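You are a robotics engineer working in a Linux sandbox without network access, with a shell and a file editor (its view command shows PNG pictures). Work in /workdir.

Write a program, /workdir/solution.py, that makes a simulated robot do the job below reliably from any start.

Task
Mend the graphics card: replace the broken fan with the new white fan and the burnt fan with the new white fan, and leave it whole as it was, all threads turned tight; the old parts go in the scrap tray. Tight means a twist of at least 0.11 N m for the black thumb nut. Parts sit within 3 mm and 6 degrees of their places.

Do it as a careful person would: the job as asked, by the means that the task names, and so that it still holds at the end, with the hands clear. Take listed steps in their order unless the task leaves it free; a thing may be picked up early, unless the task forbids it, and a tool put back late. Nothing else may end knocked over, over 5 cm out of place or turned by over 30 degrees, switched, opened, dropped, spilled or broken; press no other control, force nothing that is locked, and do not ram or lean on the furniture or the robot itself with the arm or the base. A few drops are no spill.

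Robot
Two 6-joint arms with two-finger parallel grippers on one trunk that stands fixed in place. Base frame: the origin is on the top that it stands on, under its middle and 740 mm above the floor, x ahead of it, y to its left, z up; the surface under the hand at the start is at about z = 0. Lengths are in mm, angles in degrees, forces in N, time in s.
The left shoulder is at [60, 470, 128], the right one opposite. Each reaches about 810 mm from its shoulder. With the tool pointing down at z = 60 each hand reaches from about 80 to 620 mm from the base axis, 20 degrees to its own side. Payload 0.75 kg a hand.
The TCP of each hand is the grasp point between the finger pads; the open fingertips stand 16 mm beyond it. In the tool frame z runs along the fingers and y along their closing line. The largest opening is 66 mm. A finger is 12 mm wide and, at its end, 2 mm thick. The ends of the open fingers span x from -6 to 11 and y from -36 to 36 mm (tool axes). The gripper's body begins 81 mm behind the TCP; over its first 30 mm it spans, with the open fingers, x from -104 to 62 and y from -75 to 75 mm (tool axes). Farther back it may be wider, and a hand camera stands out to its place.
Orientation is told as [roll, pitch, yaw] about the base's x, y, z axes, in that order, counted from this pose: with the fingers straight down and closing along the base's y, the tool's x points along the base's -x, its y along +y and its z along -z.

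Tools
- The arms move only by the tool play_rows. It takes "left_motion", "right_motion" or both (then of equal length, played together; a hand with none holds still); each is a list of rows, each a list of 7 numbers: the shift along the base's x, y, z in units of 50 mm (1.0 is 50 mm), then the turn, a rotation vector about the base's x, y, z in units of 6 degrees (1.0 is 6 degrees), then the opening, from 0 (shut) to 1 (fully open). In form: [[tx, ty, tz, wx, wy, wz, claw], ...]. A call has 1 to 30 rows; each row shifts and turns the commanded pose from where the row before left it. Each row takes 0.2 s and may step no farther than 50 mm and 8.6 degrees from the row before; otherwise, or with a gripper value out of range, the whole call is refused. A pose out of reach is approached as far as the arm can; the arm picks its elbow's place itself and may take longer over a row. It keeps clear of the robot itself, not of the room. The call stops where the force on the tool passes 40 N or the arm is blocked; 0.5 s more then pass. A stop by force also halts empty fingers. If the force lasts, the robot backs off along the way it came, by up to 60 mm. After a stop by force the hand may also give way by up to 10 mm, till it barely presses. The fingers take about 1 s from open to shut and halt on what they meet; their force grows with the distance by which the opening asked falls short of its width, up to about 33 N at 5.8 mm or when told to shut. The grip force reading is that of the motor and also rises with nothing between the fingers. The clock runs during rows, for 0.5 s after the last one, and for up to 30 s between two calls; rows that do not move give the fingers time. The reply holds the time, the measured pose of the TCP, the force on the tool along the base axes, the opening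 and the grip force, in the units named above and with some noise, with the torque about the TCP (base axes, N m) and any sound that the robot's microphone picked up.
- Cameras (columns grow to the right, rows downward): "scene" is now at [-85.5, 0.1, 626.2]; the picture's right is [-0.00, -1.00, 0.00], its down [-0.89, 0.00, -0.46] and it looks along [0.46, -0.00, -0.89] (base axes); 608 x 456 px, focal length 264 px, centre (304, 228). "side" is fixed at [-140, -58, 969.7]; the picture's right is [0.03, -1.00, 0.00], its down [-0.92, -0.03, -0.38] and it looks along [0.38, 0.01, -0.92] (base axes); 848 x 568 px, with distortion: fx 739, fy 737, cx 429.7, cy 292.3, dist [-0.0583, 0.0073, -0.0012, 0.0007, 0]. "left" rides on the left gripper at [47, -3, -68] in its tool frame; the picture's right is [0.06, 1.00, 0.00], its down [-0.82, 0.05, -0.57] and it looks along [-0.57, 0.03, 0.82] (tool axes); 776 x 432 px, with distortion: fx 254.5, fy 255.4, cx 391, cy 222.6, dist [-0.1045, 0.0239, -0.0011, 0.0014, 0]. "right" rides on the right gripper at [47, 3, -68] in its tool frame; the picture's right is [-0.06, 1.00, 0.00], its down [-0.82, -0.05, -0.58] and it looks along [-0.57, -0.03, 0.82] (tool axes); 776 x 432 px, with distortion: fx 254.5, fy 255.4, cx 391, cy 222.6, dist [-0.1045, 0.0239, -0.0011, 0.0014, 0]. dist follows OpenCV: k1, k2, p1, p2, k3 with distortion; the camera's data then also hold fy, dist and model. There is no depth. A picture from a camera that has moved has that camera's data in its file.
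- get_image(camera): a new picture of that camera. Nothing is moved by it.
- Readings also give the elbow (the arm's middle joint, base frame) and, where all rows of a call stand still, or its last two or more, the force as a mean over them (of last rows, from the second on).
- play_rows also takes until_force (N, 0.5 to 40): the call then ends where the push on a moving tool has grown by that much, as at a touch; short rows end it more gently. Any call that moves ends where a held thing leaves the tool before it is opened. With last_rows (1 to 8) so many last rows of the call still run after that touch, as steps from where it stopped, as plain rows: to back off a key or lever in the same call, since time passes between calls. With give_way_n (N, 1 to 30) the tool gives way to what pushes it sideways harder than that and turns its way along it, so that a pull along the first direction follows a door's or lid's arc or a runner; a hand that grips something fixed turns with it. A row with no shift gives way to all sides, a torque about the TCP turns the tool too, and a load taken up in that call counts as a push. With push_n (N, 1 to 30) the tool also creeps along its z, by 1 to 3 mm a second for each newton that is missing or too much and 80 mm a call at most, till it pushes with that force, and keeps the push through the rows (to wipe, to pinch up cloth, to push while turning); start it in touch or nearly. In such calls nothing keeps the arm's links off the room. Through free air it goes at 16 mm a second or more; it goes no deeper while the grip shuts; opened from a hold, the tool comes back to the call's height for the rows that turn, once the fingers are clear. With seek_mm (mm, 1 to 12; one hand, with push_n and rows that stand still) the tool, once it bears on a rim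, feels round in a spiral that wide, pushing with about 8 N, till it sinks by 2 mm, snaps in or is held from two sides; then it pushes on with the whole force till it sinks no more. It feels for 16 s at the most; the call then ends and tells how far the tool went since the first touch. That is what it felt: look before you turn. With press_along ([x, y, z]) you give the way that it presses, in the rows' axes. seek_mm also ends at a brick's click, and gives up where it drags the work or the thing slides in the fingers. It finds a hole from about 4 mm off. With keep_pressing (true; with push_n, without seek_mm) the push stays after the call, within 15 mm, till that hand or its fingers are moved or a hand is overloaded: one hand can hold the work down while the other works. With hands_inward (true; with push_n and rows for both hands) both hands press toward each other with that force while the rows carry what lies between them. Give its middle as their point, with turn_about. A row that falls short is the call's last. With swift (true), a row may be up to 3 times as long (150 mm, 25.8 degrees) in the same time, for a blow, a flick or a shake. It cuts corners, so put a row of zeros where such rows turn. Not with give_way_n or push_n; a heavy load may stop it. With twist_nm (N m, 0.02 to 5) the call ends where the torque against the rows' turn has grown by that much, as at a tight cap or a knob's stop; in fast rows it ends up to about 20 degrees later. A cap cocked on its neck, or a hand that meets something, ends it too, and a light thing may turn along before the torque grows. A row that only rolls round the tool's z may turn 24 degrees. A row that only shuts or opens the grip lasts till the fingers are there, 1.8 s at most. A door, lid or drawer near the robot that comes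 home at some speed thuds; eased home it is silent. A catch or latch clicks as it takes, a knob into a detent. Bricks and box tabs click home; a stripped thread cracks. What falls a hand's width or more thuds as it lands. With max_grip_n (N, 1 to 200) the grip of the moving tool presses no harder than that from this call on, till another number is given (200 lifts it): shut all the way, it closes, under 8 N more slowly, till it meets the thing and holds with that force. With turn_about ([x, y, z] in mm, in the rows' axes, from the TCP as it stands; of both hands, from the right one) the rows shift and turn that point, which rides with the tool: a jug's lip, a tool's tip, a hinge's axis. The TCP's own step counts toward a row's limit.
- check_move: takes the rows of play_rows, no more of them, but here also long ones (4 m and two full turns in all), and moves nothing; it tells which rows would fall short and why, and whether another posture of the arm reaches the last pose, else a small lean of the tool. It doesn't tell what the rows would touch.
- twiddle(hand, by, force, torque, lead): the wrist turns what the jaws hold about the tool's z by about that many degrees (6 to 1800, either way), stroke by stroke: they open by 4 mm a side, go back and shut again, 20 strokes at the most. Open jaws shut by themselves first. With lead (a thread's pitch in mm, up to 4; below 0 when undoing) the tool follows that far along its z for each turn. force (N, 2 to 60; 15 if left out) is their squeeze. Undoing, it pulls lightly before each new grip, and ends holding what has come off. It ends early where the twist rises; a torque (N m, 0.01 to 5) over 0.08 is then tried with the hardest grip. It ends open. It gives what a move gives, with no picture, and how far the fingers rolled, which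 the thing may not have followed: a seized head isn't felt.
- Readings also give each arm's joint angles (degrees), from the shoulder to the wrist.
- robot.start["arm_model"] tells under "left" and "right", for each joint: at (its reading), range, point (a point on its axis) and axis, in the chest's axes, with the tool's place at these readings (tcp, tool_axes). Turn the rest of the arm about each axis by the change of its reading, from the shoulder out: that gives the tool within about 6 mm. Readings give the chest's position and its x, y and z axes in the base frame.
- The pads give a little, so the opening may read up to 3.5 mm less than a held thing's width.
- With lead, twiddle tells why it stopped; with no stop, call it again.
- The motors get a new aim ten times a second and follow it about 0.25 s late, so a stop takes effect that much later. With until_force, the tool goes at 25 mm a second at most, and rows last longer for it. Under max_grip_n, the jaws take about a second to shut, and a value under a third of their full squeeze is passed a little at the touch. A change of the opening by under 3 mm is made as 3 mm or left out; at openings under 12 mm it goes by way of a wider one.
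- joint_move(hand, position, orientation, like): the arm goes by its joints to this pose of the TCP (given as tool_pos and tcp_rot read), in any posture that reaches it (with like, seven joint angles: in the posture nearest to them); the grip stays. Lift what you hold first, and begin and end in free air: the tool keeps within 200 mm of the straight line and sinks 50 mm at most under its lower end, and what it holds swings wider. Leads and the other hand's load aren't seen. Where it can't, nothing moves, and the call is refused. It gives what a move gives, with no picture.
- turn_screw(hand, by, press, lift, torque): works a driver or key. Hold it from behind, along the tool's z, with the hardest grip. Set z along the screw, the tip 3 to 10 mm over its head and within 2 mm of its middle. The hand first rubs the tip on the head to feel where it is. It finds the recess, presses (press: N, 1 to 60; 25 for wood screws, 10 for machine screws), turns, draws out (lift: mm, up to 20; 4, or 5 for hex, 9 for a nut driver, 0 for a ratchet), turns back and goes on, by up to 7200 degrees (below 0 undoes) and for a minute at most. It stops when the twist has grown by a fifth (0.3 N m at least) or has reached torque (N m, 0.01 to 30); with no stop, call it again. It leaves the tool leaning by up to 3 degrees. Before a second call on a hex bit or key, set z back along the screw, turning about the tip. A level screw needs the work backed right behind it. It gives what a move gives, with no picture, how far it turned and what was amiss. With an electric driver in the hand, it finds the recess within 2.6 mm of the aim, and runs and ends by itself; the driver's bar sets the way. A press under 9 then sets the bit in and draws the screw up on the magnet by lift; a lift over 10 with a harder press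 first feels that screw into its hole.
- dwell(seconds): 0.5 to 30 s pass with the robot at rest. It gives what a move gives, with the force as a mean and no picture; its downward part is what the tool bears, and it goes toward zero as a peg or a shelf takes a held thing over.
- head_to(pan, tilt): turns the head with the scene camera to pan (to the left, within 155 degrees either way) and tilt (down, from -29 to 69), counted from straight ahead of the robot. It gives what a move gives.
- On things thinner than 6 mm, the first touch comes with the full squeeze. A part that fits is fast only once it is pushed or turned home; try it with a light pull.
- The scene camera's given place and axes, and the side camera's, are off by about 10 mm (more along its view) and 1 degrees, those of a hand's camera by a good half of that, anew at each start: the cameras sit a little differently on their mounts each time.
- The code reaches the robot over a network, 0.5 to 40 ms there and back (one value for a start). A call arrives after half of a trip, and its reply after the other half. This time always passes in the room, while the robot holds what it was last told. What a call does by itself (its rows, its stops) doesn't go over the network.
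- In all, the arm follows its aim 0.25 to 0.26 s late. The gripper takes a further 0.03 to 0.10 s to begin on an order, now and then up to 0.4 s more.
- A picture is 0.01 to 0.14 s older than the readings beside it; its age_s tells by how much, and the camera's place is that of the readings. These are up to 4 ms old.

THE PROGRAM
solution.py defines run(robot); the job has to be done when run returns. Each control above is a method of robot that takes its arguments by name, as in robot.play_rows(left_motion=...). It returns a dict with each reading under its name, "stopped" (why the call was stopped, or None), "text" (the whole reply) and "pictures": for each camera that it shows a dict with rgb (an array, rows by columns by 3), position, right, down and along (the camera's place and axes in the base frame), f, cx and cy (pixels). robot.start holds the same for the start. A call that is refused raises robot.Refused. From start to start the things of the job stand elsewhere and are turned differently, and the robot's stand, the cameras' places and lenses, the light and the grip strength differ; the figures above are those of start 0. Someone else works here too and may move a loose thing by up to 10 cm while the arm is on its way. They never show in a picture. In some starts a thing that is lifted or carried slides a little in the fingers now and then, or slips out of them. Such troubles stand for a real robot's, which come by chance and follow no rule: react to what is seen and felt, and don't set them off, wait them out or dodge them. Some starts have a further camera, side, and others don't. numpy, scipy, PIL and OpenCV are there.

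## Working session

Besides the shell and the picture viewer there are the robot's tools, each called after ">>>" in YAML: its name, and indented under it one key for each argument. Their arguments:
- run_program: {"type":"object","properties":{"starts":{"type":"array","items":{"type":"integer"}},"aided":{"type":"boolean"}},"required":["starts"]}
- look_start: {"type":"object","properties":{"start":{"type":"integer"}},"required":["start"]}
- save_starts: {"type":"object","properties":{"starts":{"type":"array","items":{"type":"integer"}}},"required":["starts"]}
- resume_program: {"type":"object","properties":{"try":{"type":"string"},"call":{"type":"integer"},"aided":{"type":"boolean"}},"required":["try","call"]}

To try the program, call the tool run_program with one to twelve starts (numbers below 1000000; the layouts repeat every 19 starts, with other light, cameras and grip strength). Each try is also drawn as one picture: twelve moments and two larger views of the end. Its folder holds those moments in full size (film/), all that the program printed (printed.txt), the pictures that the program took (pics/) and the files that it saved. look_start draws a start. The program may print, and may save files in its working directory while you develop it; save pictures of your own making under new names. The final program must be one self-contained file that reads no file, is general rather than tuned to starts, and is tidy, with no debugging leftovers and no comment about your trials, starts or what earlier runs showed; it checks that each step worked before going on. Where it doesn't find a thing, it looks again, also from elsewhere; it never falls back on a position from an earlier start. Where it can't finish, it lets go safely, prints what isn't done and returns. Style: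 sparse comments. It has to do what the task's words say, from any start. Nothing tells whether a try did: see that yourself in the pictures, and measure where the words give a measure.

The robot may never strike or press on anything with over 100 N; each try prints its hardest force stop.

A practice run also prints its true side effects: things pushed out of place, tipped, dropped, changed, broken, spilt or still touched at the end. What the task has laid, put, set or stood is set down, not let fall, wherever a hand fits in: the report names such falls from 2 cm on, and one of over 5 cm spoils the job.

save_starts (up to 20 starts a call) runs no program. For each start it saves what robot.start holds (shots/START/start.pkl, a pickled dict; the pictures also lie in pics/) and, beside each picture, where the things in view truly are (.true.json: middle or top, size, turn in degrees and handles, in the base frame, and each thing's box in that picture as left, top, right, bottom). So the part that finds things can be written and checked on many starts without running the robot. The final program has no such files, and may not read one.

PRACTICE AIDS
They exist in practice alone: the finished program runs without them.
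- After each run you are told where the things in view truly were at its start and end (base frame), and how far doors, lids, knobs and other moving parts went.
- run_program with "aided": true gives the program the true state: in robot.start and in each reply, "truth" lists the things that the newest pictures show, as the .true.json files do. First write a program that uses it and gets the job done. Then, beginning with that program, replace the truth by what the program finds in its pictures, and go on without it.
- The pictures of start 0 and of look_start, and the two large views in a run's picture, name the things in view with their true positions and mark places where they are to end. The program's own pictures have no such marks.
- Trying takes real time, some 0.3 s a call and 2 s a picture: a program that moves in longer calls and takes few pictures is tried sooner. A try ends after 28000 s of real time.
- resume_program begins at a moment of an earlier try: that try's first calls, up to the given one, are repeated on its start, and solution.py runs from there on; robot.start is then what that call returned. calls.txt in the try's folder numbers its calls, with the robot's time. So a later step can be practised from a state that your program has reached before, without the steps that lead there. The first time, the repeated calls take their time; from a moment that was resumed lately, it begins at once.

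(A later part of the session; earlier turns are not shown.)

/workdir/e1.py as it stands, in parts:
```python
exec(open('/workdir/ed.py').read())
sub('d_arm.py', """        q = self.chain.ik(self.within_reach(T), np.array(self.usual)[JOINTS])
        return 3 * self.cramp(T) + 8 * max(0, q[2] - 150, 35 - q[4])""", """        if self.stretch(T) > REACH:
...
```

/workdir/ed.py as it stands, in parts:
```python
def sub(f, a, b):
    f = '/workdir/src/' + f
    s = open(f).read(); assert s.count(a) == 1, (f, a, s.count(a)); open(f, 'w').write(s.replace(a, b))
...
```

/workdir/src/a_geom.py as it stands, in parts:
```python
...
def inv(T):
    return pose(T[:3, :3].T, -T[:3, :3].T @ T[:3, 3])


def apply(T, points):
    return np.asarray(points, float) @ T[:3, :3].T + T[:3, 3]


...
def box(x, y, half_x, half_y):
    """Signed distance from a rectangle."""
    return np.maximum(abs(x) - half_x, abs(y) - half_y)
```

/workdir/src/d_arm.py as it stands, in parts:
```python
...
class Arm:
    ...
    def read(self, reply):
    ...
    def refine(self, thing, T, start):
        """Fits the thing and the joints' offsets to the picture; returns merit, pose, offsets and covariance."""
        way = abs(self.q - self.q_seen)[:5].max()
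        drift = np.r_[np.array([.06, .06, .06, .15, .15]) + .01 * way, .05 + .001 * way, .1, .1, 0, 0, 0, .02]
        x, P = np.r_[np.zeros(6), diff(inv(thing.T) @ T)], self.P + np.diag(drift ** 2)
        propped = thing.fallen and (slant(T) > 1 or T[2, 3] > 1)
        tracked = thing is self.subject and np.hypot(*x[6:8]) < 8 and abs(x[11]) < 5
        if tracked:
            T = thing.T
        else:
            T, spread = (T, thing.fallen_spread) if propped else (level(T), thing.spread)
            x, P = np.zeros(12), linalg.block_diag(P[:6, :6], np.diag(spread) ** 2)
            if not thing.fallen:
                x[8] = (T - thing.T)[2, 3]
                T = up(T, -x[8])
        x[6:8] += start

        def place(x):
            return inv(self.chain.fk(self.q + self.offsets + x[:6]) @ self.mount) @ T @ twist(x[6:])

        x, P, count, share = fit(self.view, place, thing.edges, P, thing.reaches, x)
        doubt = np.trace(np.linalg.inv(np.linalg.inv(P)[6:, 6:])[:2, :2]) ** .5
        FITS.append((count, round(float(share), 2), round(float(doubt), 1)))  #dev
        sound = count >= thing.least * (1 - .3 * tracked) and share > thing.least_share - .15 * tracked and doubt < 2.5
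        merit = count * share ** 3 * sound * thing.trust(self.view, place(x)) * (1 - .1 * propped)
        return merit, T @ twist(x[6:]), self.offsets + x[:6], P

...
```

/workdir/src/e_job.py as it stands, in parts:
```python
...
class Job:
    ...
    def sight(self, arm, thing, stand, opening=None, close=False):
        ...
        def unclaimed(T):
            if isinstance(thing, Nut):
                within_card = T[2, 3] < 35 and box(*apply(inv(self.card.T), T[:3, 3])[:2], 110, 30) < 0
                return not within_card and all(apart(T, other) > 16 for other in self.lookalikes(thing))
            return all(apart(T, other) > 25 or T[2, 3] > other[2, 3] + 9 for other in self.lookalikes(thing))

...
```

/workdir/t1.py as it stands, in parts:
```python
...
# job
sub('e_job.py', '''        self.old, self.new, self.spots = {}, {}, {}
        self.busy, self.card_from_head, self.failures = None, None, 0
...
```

```bash
cd /workdir && cat src/b_vision.py src/y_dev.py exp_t.py
```

```text
# ---------------------------------------------------------------- pictures

def sample(image, uv, border=cv2.BORDER_REPLICATE):
    uv = np.clip(uv, -1e4, 1e4).astype(np.float32)
    return cv2.remap(image, uv[..., 0], uv[..., 1], cv2.INTER_LINEAR, borderMode=border)


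def ramp(x, low, high):
    return np.clip((x - low) / (high - low), 0, 1)


def redness(rgb):
    r, g, b = np.moveaxis(rgb, -1, 0)
    return ramp((r - g - 1.5 * abs(g - b)) / (r + g + b + 30), .02, .12)


def blueness(rgb):
    return (rgb[..., 2] - rgb[..., 0]) / (rgb.sum(-1) + 30)


def brightness(rgb):
    return np.log(rgb.max(-1) + 15)


def dotness(rgb, step):
    """Small bright spots with dark all round: the screws in a fan's corners."""
    light = cv2.GaussianBlur(np.log(rgb.mean(-1) + 15), (0, 0), .5 / step)
    a = np.arange(-np.ceil(4 / step), np.ceil(4 / step) + 1) * step
    circle = abs(np.hypot(*np.meshgrid(a, a)) - 3.3) < step / 2
    return ramp(light - cv2.dilate(light, circle.astype(np.uint8)), 0, .25)


class View:
    def __init__(self, picture):
        self.rgb = np.asarray(picture['rgb'], np.float32)
        self.f = np.array([picture['f'], picture.get('fy', picture['f'])], float)
        self.c = np.array([picture['cx'], picture['cy']], float)
        self.dist = np.array(picture.get('dist', np.zeros(5)), float)
        axes = np.array([picture['right'], picture['down'], picture['along']]).T
        self.T = pose(Rotation.from_matrix(axes).as_matrix(), picture['position'])
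        self.free = np.ones(self.rgb.shape[:2], np.float32)

    def blackness(self):
        """High where it is dark and colourless; thin highlights are taken out."""
        return -cv2.morphologyEx(self.rgb.max(2) + np.ptp(self.rgb, axis=2), cv2.MORPH_OPEN, np.ones((5, 5), np.uint8))

    def project(self, P):
        z = np.maximum(P[..., 2], 1e-3)
        x, y = P[..., 0] / z, P[..., 1] / z
        k1, k2, p1, p2, k3 = self.dist
        r2 = np.minimum(x * x + y * y, 9)
        d = 1 + r2 * (k1 + r2 * (k2 + r2 * k3))
        return self.c + self.f * np.stack([x * d + 2 * p1 * x * y + p2 * (r2 + 2 * x * x),
                                           y * d + p1 * (r2 + 2 * y * y) + 2 * p2 * x * y], -1)

    def read(self, X, x, y, z):
        """Colours at points of the frame X, and whether they are in sight."""
        P = apply(X, np.stack(np.broadcast_arrays(x, y, z), -1))
        uv = self.project(P)
        return sample(self.rgb, uv), (sample(self.free, uv, cv2.BORDER_CONSTANT) > .99) & (P[..., 2] > 10)

    def hide(self, outline):
        mask = np.zeros(self.free.shape, np.uint8)
        cv2.fillPoly(mask, [np.round(np.clip(outline, -3000, 3000)).astype(np.int32)], 1)
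        self.free[cv2.dilate(mask, np.ones((7, 7), np.uint8)) > 0] = 0

    def normals(self, X, E):
        P = apply(X, E[:, :3])
        uv = self.project(P)
        along = self.project(P + .2 * E[:, 3:6] @ X[:3, :3].T) - uv
        along /= np.linalg.norm(along, axis=1)[:, None] + 1e-9
        across = along[:, ::-1] * [1, -1]
        outward = self.project(P + .2 * E[:, 6:9] @ X[:3, :3].T) - uv
        return uv, across * np.where((across * outward).sum(1) < 0, -1, 1)[:, None], along


# Edge points are rows of place, direction and outward normal.

def line(a, b, normal, step=3.):
    a, b = np.array(a, float), np.array(b, float)
    length = np.linalg.norm(b - a)
    n = max(1, round(length / step))
    places = a + (np.arange(n)[:, None] + .5) / n * (b - a)
    return np.hstack([places, np.tile((b - a) / length, (n, 1)), np.tile(normal, (n, 1))])


def ring(centre, radius, sign=1, n=36):
    a = np.arange(n) * 2 * np.pi / n
    out = np.c_[np.cos(a), np.sin(a), 0 * a]
    return np.hstack([centre + radius * out, np.cross([0, 0, 1], out), sign * out])


def moved(T, E):
    return np.hstack([apply(T, E[:, :3]), E[:, 3:6] @ T[:3, :3].T, E[:, 6:] @ T[:3, :3].T])


def facing(X, E):
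    return ((inv(X)[:3, 3] - E[:, :3]) * E[:, 6:]).sum(1)


def silhouette(X, half_x, half_y, top, corner):
    """Outline of a box: its top edges, and its bottom edges on the sides that face the camera."""
    x, y = half_x - corner, half_y - corner
    E = np.vstack([line([-x, s * half_y, top], [x, s * half_y, top], [0, s, 0]) for s in (-1, 1)]
                  + [line([s * half_x, -y, top], [s * half_x, y, top], [s, 0, 0]) for s in (-1, 1)])
    E[facing(X, E) > 0, 2] = 0
    return E


def steepest(channel, uv, across, along, reach):
    """Offset and slope of the steepest fall of the channel along each normal."""
    d = np.arange(-reach - 1.5, reach + 1.51, .5)
    profile = sum(sample(channel, uv[:, None] + d[:, None] * across[:, None] + k * along[:, None]) for k in (-1, 0, 1))
    slope = -ndimage.gaussian_filter1d(profile, 1.5, axis=1, order=1, mode='nearest') * 2 / 3
    score = slope * np.exp(-.5 * (d / (reach + 1)) ** 2)
    score[:, 1:-1] *= (slope[:, 1:-1] >= slope[:, 2:]) & (slope[:, 1:-1] >= slope[:, :-2])
    k, i = np.arange(len(uv)), score[:, 2:-2].argmax(1) + 2
    a, b, c = slope[k, i - 1], slope[k, i], slope[k, i + 1]
    return d[i] + .25 * np.clip((a - c) / np.minimum(a - 2 * b + c, -1e-6), -1, 1), b * (score[k, i] > 0)


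def fit(view, place, edges, P, reaches, x):
    """Fits the model's pose in the camera, place(x), to the picture from x on; the prior is 0 with covariance P.

    Returns x, its covariance, the number of edge points found and their share of those in sight.
    """
    prior = np.linalg.inv(P)
    for reach in reaches:
        X = place(x)
        parts, in_sight = [], 0
        for channel, E in edges(view, X):
            uv, across, along = view.normals(X, E)
            seen = view.read(X, *E[None, :, :3].transpose(2, 0, 1))[1][0]
            d, slope = steepest(channel, uv, across, along, reach)
            parts.append(np.hstack([E[:, :3], uv + across * d[:, None], across])[seen & (slope > 2.5)])
            in_sight += seen.sum()
        points, found, across = np.hsplit(np.vstack(parts), [3, 5])
        if len(points) < 8:
            return x, P, 0, 0.

        def residual(x):
            return ((view.project(apply(place(x), points)) - found) * across).sum(1)

        r = residual(x)
        J = np.array([(residual(x + d) - r) * 100 for d in np.eye(len(x)) * .01]).T
        dx = np.zeros(len(x))
        for scale in np.geomspace(max(reach / 2, .6), max(reach / 8, .5), 6):
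            w = (1 + ((r + J @ dx) / scale) ** 2) ** -1.5 / max(.8, reach / 3) ** 2
            H = J.T @ (w[:, None] * J) + prior
            dx = -np.linalg.solve(H, J.T @ (w * r) + prior @ x)
        x = x + dx
    good = int((abs(residual(x)) < 1).sum())
    return x, np.linalg.inv(H), good, good / in_sight


def match(view, X, pattern, span, turns, step, in_sight=.25):
    """Slides and turns a pattern in the frame X; returns its best places as (score, pose in that frame)."""
    top, radius, evidence, template = pattern
    k, n = int(np.ceil(radius / step)), int(span / step)
    grid = np.arange(-n - k, n + k + 1) * step
    rgb, seen = view.read(X, grid[:, None], grid, top)
    seen = seen.astype(np.float32)
    shown = evidence(rgb, step).astype(np.float32) * seen
    x, y = np.meshgrid(grid[n:-n], grid[n:-n], indexing='ij')
    scores = []
    for turn in np.radians(turns):
        weights = template(x * np.cos(turn) + y * np.sin(turn), y * np.cos(turn) - x * np.sin(turn))
        score = 0
        for sign in (1, -1):
            mask = (weights * sign > 0).astype(np.float32)
            if mask.any():
                total, share = (cv2.matchTemplate(m, mask / mask.sum(), cv2.TM_CCORR) for m in (shown, seen))
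                score = score + np.where(share > in_sight, sign * total / np.maximum(share, .25), -9) - .15 * (1 - share)
        scores.append(score)
    best, turn = np.max(scores, 0), np.asarray(turns)[np.argmax(scores, 0)]
    peaks = np.argwhere((best == ndimage.maximum_filter(best, k | 1)) & (best > 0))
    found = [(best[i, j], flat((i - n) * step, (j - n) * step, 0, turn[i, j])) for i, j in peaks]
    return sorted(found, key=lambda item: -item[0])




import pickle, traceback, time
np.set_printoptions(precision=2, suppress=True, linewidth=200)
LOG, STATES, COUNT, LAST = [], [], [0], {}
VERBOSE = False
import builtins
OUT = open('dev.txt', 'w')
def dev(*a): builtins.print(*a, file=OUT, flush=True)
def print(*a): builtins.print(*a); dev('PRINT', *a)
def truth_of(r):
    t = r.get('truth'); t = t['things'] if isinstance(t, dict) else t
    return t or []
def dev_reply(arm, r):
    extra = [l for l in r['text'].split('\n') if not l.startswith(('left', 'right', 'chest', 'head', 'time_s', 'stops so far'))]
    if extra: dev('   TEXT', r['time_s'], ' | '.join(extra)[:300])
    f = np.linalg.norm(r[arm.hand + '_ft_force'])
    if f > 22: dev('   FORCE', r['time_s'], r[arm.hand + '_ft_force'])
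    LAST['truth'] = truth_of(r)
def dev_picture(arm, picture):
    e = dict(call=COUNT[0], pic=dict(picture), truth=LAST.get('truth'))
    if arm: e.update(h=arm.hand, q=arm.q.copy(), w=arm.width, M=arm.mount, at=arm.at(), held=arm.held and arm.held.name, hold=arm.hold, off=arm.offsets.copy())
    LOG.append(e)
FITS = []
def dev_look(arm, thing, found, fits):
    info = sorted(FITS, key=lambda f: -f[0] * f[1])[:2]; FITS.clear()
    head = ('   look #%d %s %s' % (len(LOG) - 1, arm.hand, thing.name + (' OVER%s' % thing.overturned if thing.overturned else '')), [(round(float(s), 2), diff(inv(thing.T) @ T)[[0, 1, 2, 5]].round(0).tolist()) for s, T in found[:2]], info)
    if not fits: return dev('   NOT SEEN', *head)
    _, T, off, _ = max(fits, key=lambda r: r[0])
    LOG[-1].update(thing=thing.name, T=T, at=arm.chain.fk(arm.q + off))
    dev(*head, 'off', off.round(1), 'T', np.r_[T[:3, 3], heading(T), slant(T)].round(1))
class Counting:
    def __init__(s, robot): s._r = robot; s.start = robot.start; s.Refused = robot.Refused
    def __getattr__(s, k):
        f = getattr(s._r, k)
        def g(**kw):
            r = f(**kw); COUNT[0] += 1; return r
        return g
class P_(pickle.Pickler):
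    def persistent_id(s, o):
        if isinstance(o, Counting): return 'robot'
        if isinstance(o, View): return 'view'
        if isinstance(o, type) and o.__name__ in ('Job', 'Arm', 'Chain', 'Card', 'Shroud', 'Fan', 'Nut', 'Tray'): return o.__name__
def dev_state(job, name, args):
    import io
    for a in job.arms: a.r = {k: v for k, v in a.r.items() if k != 'pictures'}
    b = io.BytesIO(); P_(b).dump((job, name, args)); STATES.append((COUNT[0], name, b.getvalue())); dev('   call', COUNT[0])
def dev_load(robot, run_name, call):
    import io, glob
    class U(pickle.Unpickler):
        def persistent_load(s, k): return robot if k == 'robot' else None if k == 'view' else globals()[k]
    d = glob.glob('/workdir/runs/%s*' % run_name)[0]
    blob = [b for c, n, b in pickle.load(open(d + '/states.pkl', 'rb')) if c == call][-1]
    COUNT[0] = call
    job, name, args = U(io.BytesIO(blob)).load(); job.dev_start = int(d.split('start')[-1])
    return dev_upgrade(job), name, args
_run = run
def run(robot):
    robot = Counting(robot)
    try:
        if 'main' in globals(): main(robot)
        else: _run(robot)
    except Exception: print(traceback.format_exc())
    finally:
        for e in LOG: e['pic']['rgb'] = cv2.imencode('.png', np.asarray(e['pic']['rgb']))[1]
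        pickle.dump(LOG, open('log.pkl', 'wb')); pickle.dump(STATES, open('states.pkl', 'wb'))
SKIP = []
def dev_skip(job, steps):
    if not SKIP: return steps
    name, args = SKIP
    return steps[[(s[1].__name__, s[2:]) for s in steps].index((name, tuple(args))):]
def dev_resume(robot, run_name, call):
    job, name, args = dev_load(robot, run_name, call)
    SKIP[:] = name, args
    return job
def dev_here(robot):
    import glob, io
    class U(pickle.Unpickler):
        def persistent_load(s, k): return robot if k == 'robot' else None if k == 'view' else globals()[k]
    for f in sorted(glob.glob('/workdir/runs/*/states.pkl'), reverse=True):
        for c, n, b in reversed(pickle.load(open(f, 'rb'))):
            try: job, name, args = U(io.BytesIO(b)).load()
            except Exception: break
            if all(abs(np.array(a.joints) - robot.start[a.hand + '_joint angles']).max() < 2 for a in job.arms) and abs(max(a.r['time_s'] for a in job.arms) - robot.start['time_s']) < 4:
                COUNT[0] = c; dev('STATE', f, c, n); SKIP[:] = name, args; job.dev_start = int(f.split('start')[-1].split('/')[0])
                return dev_upgrade(job)
def dev_drop(arm, goal, frac, how=None):
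    real = arm.robot
    class R:
        def __getattr__(s, k): return getattr(real, k)
        def play_rows(s, **kw):
            (key, rows), = kw.items()
            moving = [i for i, r in enumerate(rows) if np.hypot(*r[:2]) > .2] or [0]
            k = moving[min(len(moving) - 1, int(frac * len(moving)))]
            rows = [r[:6] + [r[6] if i < k else 1.] for i, r in enumerate(rows)][:k + 2] + [[0] * 6 + [1.]] * 2
            arm.robot = real
            r = dict(real.play_rows(**{key: rows})); r['stopped'] = 'let go'; r[arm.hand + '_grip_width'] = 0
            return r
    arm.robot = R()
    try: (how or arm.travel)(goal)
    except Trouble as t: dev('   dropped:', t)
    arm.opening = 1.; arm.sync(); arm.grip(1)
def dev_truth(job, name, near):
    r = job.robot.get_image(camera='scene'); c = [t for t in truth_of(r) if t['name'] == name and 'centre' in t]
    if name == 'white fan': c = [t for t in c if not (t['tilt'] < 2 and abs(t['centre'][2] - 54) < 1.5)]
    return min(c, key=lambda t: np.hypot(*(np.array(t['centre'][:2]) - near[:2, 3]))) if c else None
def dev_upgrade(job):
    for a in job.arms:
        if not hasattr(a, 'card_offsets'): a.card_offsets = a.offsets
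        if not hasattr(a, 'rest'): a.rest, a.usual = down([300, np.sign(a.shoulder[1]) * 440, 240]), [36., -9, 0, 80, 0, 110, 36] if a.hand == 'right' else [63., 34, 0, 41, 0, 106, 62]
    for f in job.old.values(): f.scrap = True
    if not hasattr(job, 'free_end'): job.free_end = np.sign((job.old['broken'].home - job.old['burnt'].home)[0, 3])
    if hasattr(job, 'clear'): return job
    for t in [job.card, job.tray, *job.card.parts]: t.overturned, t.failed_grips = False, []
    for a in job.arms: a.busy = a is job.busy
    job.failures = 0; spots = job.spots
    view = View(pickle.load(open('/workdir/shots/%d/start.pkl' % job.dev_start, 'rb'))['pictures']['scene'])
    rgb, seen = view.read(inv(view.T) @ flat(*(job.card_from_head - job.card.T)[:2, 3]), *BENCH, 0)
    blue = blueness(cv2.GaussianBlur(rgb, (0, 0), .7))
    job.clear, job.taken = seen & (blue > .4 * np.percentile(blue, 70)), [(job.card, job.card.T), *spots.items()]
    job.spots = {(p, job.arm_for(p)): T for p, T in spots.items()}
    return job

def main(robot):
    rng = np.random.default_rng(int(abs(robot.start['left_tool_pos'][0]) * 10) + SEED)
    job = dev_here(robot)
    def nuts():
        r = robot.get_image(camera='scene')
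        return [(np.round(t['centre']).tolist(), round(t['tilt']), round(t['yaw'])) for t in truth_of(r) if t['name'] == 'black thumb nut']
    real = Job.lower
    def lower(self, arm, T):
        real(self, arm, T); dev('   TRUE', [(np.round(t['centre']).tolist(), round(t['tilt']), round(t['yaw'])) for t in LAST['truth'] if t['name'] == 'black thumb nut'])
    Job.lower = lower
    def drop(nut):
        if nut.fallen: return job.recover(nut)
        if done: return
        arm = job.fetch(nut, job.home_of(nut), [job.arm_for(nut)])
        done.append(1)
        T = down([*job.home_of(nut)[:2, 3], 150], arm.bearing(job.home_of(nut)))
        dev_drop(arm, T, rng.uniform(0, 1))
        dev('DROP #%d' % (len(LOG) - 1), nut.T[:2, 3].round(), nuts())
        raise Trouble('test drop')
    for k in range(CYCLES):
        done = []
        nut = job.card.nuts[k % 2]
        if not job.attempt(drop, nut): builtins.print('GAVE UP'); break
        dev('PRINT result', nut.T[:2, 3].round(), nuts(), 'failures', job.failures)
    job.attempt(job.leave)
CYCLES, SEED = 4, 1
def print(*a): dev('PRINT', *a)
```

```bash
cd /workdir && ls runs | tail -12; grep -n "DROP\|NOT SEEN\|PRINT\|plan" runs/076_start206/dev.txt | tail -50 | cut -c1-220
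```

```text
067_start205
067_start206
067_start209
069_start206
070_start203
070_start206
071_start200
072_start200
073_start203
074_start209
075_start205
076_start206
109:   NOT SEEN    look #22 left thumb nut OVER1 [(0.95, [-49.0, -71.0, 68.0, -74.0]), (0.86, [67.0, -49.0, 68.0, -74.0])] [(28, 0.44, 1.0), (27, 0.42, 0.9)]
111:   NOT SEEN    look #23 left thumb nut OVER0.5 [(0.7, [-7.0, -3.0, -0.0, 0.0]), (0.49, [6.0, 40.0, -0.0, 0.0])] [(27, 0.38, 0.8), (26, 0.36, 1.0)]
112:   NOT SEEN    look #24 left thumb nut [(0.97, [-71.0, 40.0, 68.0, -74.0])] [(19, 0.79, 5.4), (19, 0.79, 5.3)]
113:   NOT SEEN    look #24 left thumb nut OVER1 [(0.97, [-71.0, 40.0, 68.0, -74.0])] [(17, 0.68, 5.0), (17, 0.65, 5.5)]
114:   NOT SEEN    look #24 left thumb nut OVER0.5 [(0.97, [-71.0, 40.0, 68.0, -74.0])] [(19, 0.95, 6.1), (19, 0.95, 5.3)]
115:   NOT SEEN    look #25 left thumb nut [] []
116:   NOT SEEN    look #25 left thumb nut OVER1 [] []
117:   NOT SEEN    look #25 left thumb nut OVER0.5 [] []
118:PRINT drop: the thumb nut is not to be seen
122:   plan 173 right yaw 0 pitch 24 [-3.  0.]
123:   plan 125 left yaw 180 pitch 3 [-4.  0.]
124:   NOT SEEN    look #27 left thumb nut [(0.78, [13.0, 8.0, 68.0, -74.0])] [(26, 0.46, 0.2), (26, 0.46, 0.2)]
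125:   NOT SEEN    look #27 left thumb nut OVER1 [(0.78, [13.0, 8.0, 68.0, -74.0])] [(31, 0.49, 0.3), (30, 0.49, 0.4)]
126:   NOT SEEN    look #27 left thumb nut OVER0.5 [(0.78, [13.0, 8.0, 68.0, -74.0])] [(41, 0.53, 0.3), (39, 0.53, 0.2)]
129:   NOT SEEN    look #30 left thumb nut [] []
130:   NOT SEEN    look #30 left thumb nut OVER1 [] []
131:   NOT SEEN    look #30 left thumb nut OVER0.5 [] []
132:   NOT SEEN    look #31 left thumb nut [(0.86, [-3.0, 60.0, 68.0, -74.0]), (0.69, [-41.0, -50.0, 68.0, -74.0])] [(34, 0.56, 0.6), (32, 0.52, 0.6)]
133:   NOT SEEN    look #31 left thumb nut OVER1 [(0.86, [-3.0, 60.0, 68.0, -74.0]), (0.69, [-41.0, -50.0, 68.0, -74.0])] [(29, 0.47, 0.5), (27, 0.44, 1.1)]
134:   NOT SEEN    look #31 left thumb nut OVER0.5 [(0.86, [-3.0, 60.0, 68.0, -74.0]), (0.69, [-41.0, -50.0, 68.0, -74.0])] [(50, 0.56, 0.6), (47, 0.53, 0.4)]
135:   NOT SEEN    look #32 left thumb nut [(0.84, [-58.0, -9.0, 68.0, -74.0])] [(31, 0.48, 1.6), (30, 0.47, 2.1)]
136:   NOT SEEN    look #32 left thumb nut OVER1 [(0.84, [-58.0, -9.0, 68.0, -74.0])] [(28, 0.44, 1.7), (27, 0.42, 1.4)]
137:   NOT SEEN    look #32 left thumb nut OVER0.5 [(0.84, [-58.0, -9.0, 68.0, -74.0])] [(40, 0.59, 1.8), (39, 0.56, 1.7)]
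138:   NOT SEEN    look #33 left thumb nut [(0.8, [2.0, -42.0, 68.0, -74.0]), (0.77, [-42.0, 61.0, 68.0, -74.0])] [(31, 0.5, 0.8), (27, 0.44, 0.8)]
139:   NOT SEEN    look #33 left thumb nut OVER1 [(0.8, [2.0, -42.0, 68.0, -74.0]), (0.77, [-42.0, 61.0, 68.0, -74.0])] [(40, 0.59, 1.2), (32, 0.47, 1.9)]
142:   NOT SEEN    look #35 left thumb nut OVER0.5 [] []
143:   NOT SEEN    look #36 left thumb nut [(0.68, [66.0, 1.0, 2.0, -74.0])] [(15, 0.56, 0.4), (16, 0.52, 0.4)]
144:   NOT SEEN    look #36 left thumb nut OVER1 [(0.68, [66.0, 1.0, 2.0, -74.0])] [(17, 0.59, 0.4), (17, 0.55, 0.5)]
146:   NOT SEEN    look #37 left thumb nut OVER0.5 [(0.87, [-36.0, 37.0, 0.0, 0.0]), (0.69, [-36.0, -3.0, 0.0, 0.0])] [(35, 0.49, 0.8), (35, 0.49, 0.8)]
147:   NOT SEEN    look #38 left thumb nut [(0.81, [8.0, 9.0, 68.0, -74.0])] [(34, 0.55, 0.5), (27, 0.44, 0.5)]
148:   NOT SEEN    look #38 left thumb nut OVER1 [(0.81, [8.0, 9.0, 68.0, -74.0])] [(31, 0.51, 0.7), (29, 0.47, 0.9)]
149:   NOT SEEN    look #38 left thumb nut OVER0.5 [(0.81, [8.0, 9.0, 68.0, -74.0])] [(42, 0.6, 0.6), (40, 0.58, 0.6)]
150:   NOT SEEN    look #39 left thumb nut [] []
151:   NOT SEEN    look #39 left thumb nut OVER1 [] []
152:   NOT SEEN    look #39 left thumb nut OVER0.5 [] []
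153:PRINT drop: the thumb nut is not to be seen
157:   plan 173 right yaw 0 pitch 24 [-3.  0.]
158:   plan 125 left yaw 180 pitch 3 [-4.  0.]
159:   NOT SEEN    look #41 left thumb nut [(0.79, [10.0, 6.0, 68.0, -74.0])] [(34, 0.61, 0.2), (29, 0.52, 0.4)]
160:   NOT SEEN    look #41 left thumb nut OVER1 [(0.79, [10.0, 6.0, 68.0, -74.0])] [(36, 0.58, 0.4), (34, 0.57, 0.2)]
162:   plan 146 left yaw -90 pitch 18 [-0. -7.]
163:   plan 146 left yaw -90 pitch 18 [-0. -7.]
164:   NOT SEEN    look #42 left thumb nut OVER0.5 [(0.72, [-9.0, 5.0, 0.0, 0.0])] [(46, 0.61, 0.3), (41, 0.57, 0.2)]
165:PRINT drop: the thumb nut is not to be seen
171:   plan 35 left yaw 15 pitch 18 [7. 2.]
172:   plan 35 left yaw 15 pitch 18 [7. 2.]
173:   plan 35 left yaw 15 pitch 18 [7. 2.]
174:   plan 31 left yaw 15 pitch 21 [8. 2.]
175:   NOT SEEN    look #44 left thumb nut OVER1 [(0.76, [-8.0, -6.0, 0.0, 0.0])] [(38, 0.66, 0.2), (37, 0.64, 0.2)]
176:PRINT drop: the thumb nut is not to be seen
```

```bash
cd /workdir && cat show.py ed.py lg.py dr.py
```

```text
import sys
exec(open('/workdir/dev2.py').read())
L = log(sys.argv[1]); idx = eval(sys.argv[2]); cols = int(sys.argv[3]) if len(sys.argv) > 3 else 3
tile([label(cv2.resize(L[i]['pic']['rgb'][..., ::-1], (776, 432)), i) for i in idx], cols)
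def sub(f, a, b):
    f = '/workdir/src/' + f
    s = open(f).read(); assert s.count(a) == 1, (f, a, s.count(a)); open(f, 'w').write(s.replace(a, b))
def between(f, a, b, new):
    f = '/workdir/src/' + f
    s = open(f).read(); assert s.count(a) == 1, (a, s.count(a)); i = s.index(a); j = s.index(b, i + 1); open(f, 'w').write(s[:i] + new + s[j:])
import sys, re, glob
run, a, b = sys.argv[1], sys.argv[2], int(sys.argv[3])
skip = sys.argv[4].split(',') if len(sys.argv) > 4 else []
L = open(glob.glob('/workdir/runs/%s/dev.txt' % run)[0]).read().split('\n')
a, k = (a.split('@') + ['0'])[:2]
i = [i for i, l in enumerate(L) if a in l][int(k)]
for l in [l for l in L[i:] if not any(l.strip().startswith(s) for s in skip)][:b]:
    print(re.sub(r' +', ' ', l).replace('[ ', '[').replace(' ]', ']').replace('graphics card', 'card')[:200])
import sys, glob, re
for d in sorted(glob.glob('/workdir/runs/%s' % sys.argv[1])):
    print(d.split('/')[-1]); last = None; n = 0
    for l in open(d + '/dev.txt'):
        l = l.strip()
        if l.startswith('DROP') or l.startswith('PRINT') and 'test drop' not in l or l.startswith('draw') or 'FORCE' in l or 'Traceback' in l or 'Error' in l:
            l = re.sub(r'\.0\b', '', re.sub(r' +', ' ', l))[:170]
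            if l == last: n += 1; continue
            print('  ', '(x%d) ' % (n + 1) if n else '', l); last, n = l, 0
    if n: print('   (x%d)' % (n + 1))
```

```bash
cd /workdir && python3 show.py 076_start206 '[21,42,44,41]' 2 && ls v
```

```text
a.png
b.png
c.png
leaf16.png
leaf8.png
m0.png
m1.png
m2.png
m3.png
```

View /workdir/v/a.png

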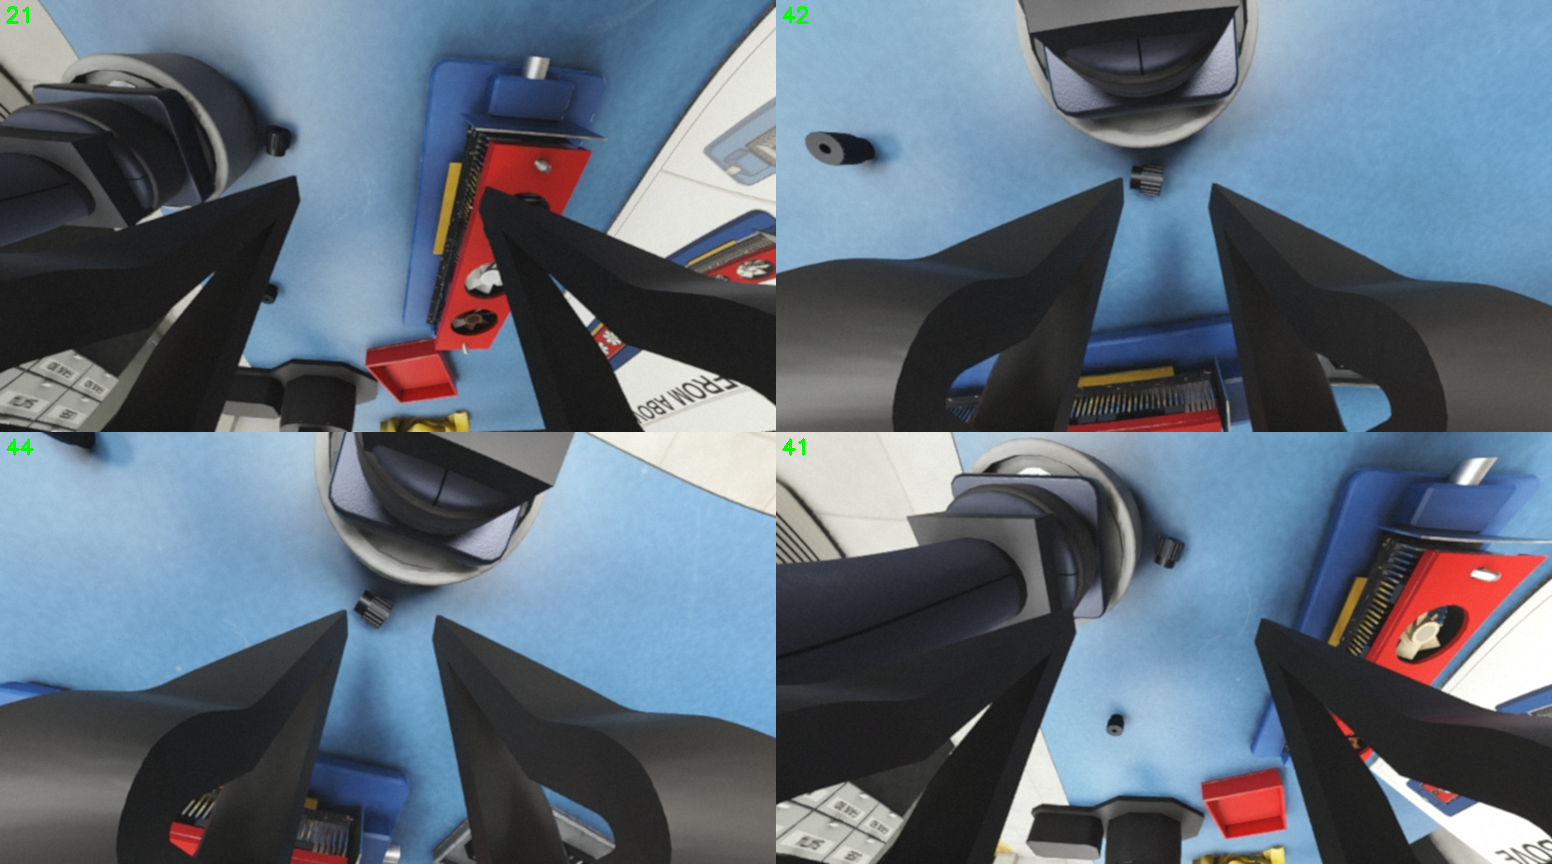

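```bash
cd /workdir && cat > /tmp/e.py <<'EOF'
exec(open('/workdir/ed.py').read())
sub('d_arm.py', "        sound = count >= thing.least * (1 - .3 * tracked) and share > thing.least_share - .15 * tracked and doubt < 2.5\n",
"        lenient = .15 * (tracked or thing.fallen and thing is self.subject)\n        sound = count >= thing.least * (1 - .3 * tracked) and share > thing.least_share - lenient and doubt < 2.5\n")
sub('e_job.py', """                within_card = T[2, 3] < 35 and box(*apply(inv(self.card.T), T[:3, 3])[:2], 110, 30) < 0
                return not within_card and all""", """                over_card = box(*apply(inv(self.card.T), T[:3, 3])[:2], 110, 30) < 0
                return over_card == (T[2, 3] > 35) and all""")
EOF
python3 /tmp/e.py && python3 build.py && echo ok
```

```text
ok
```

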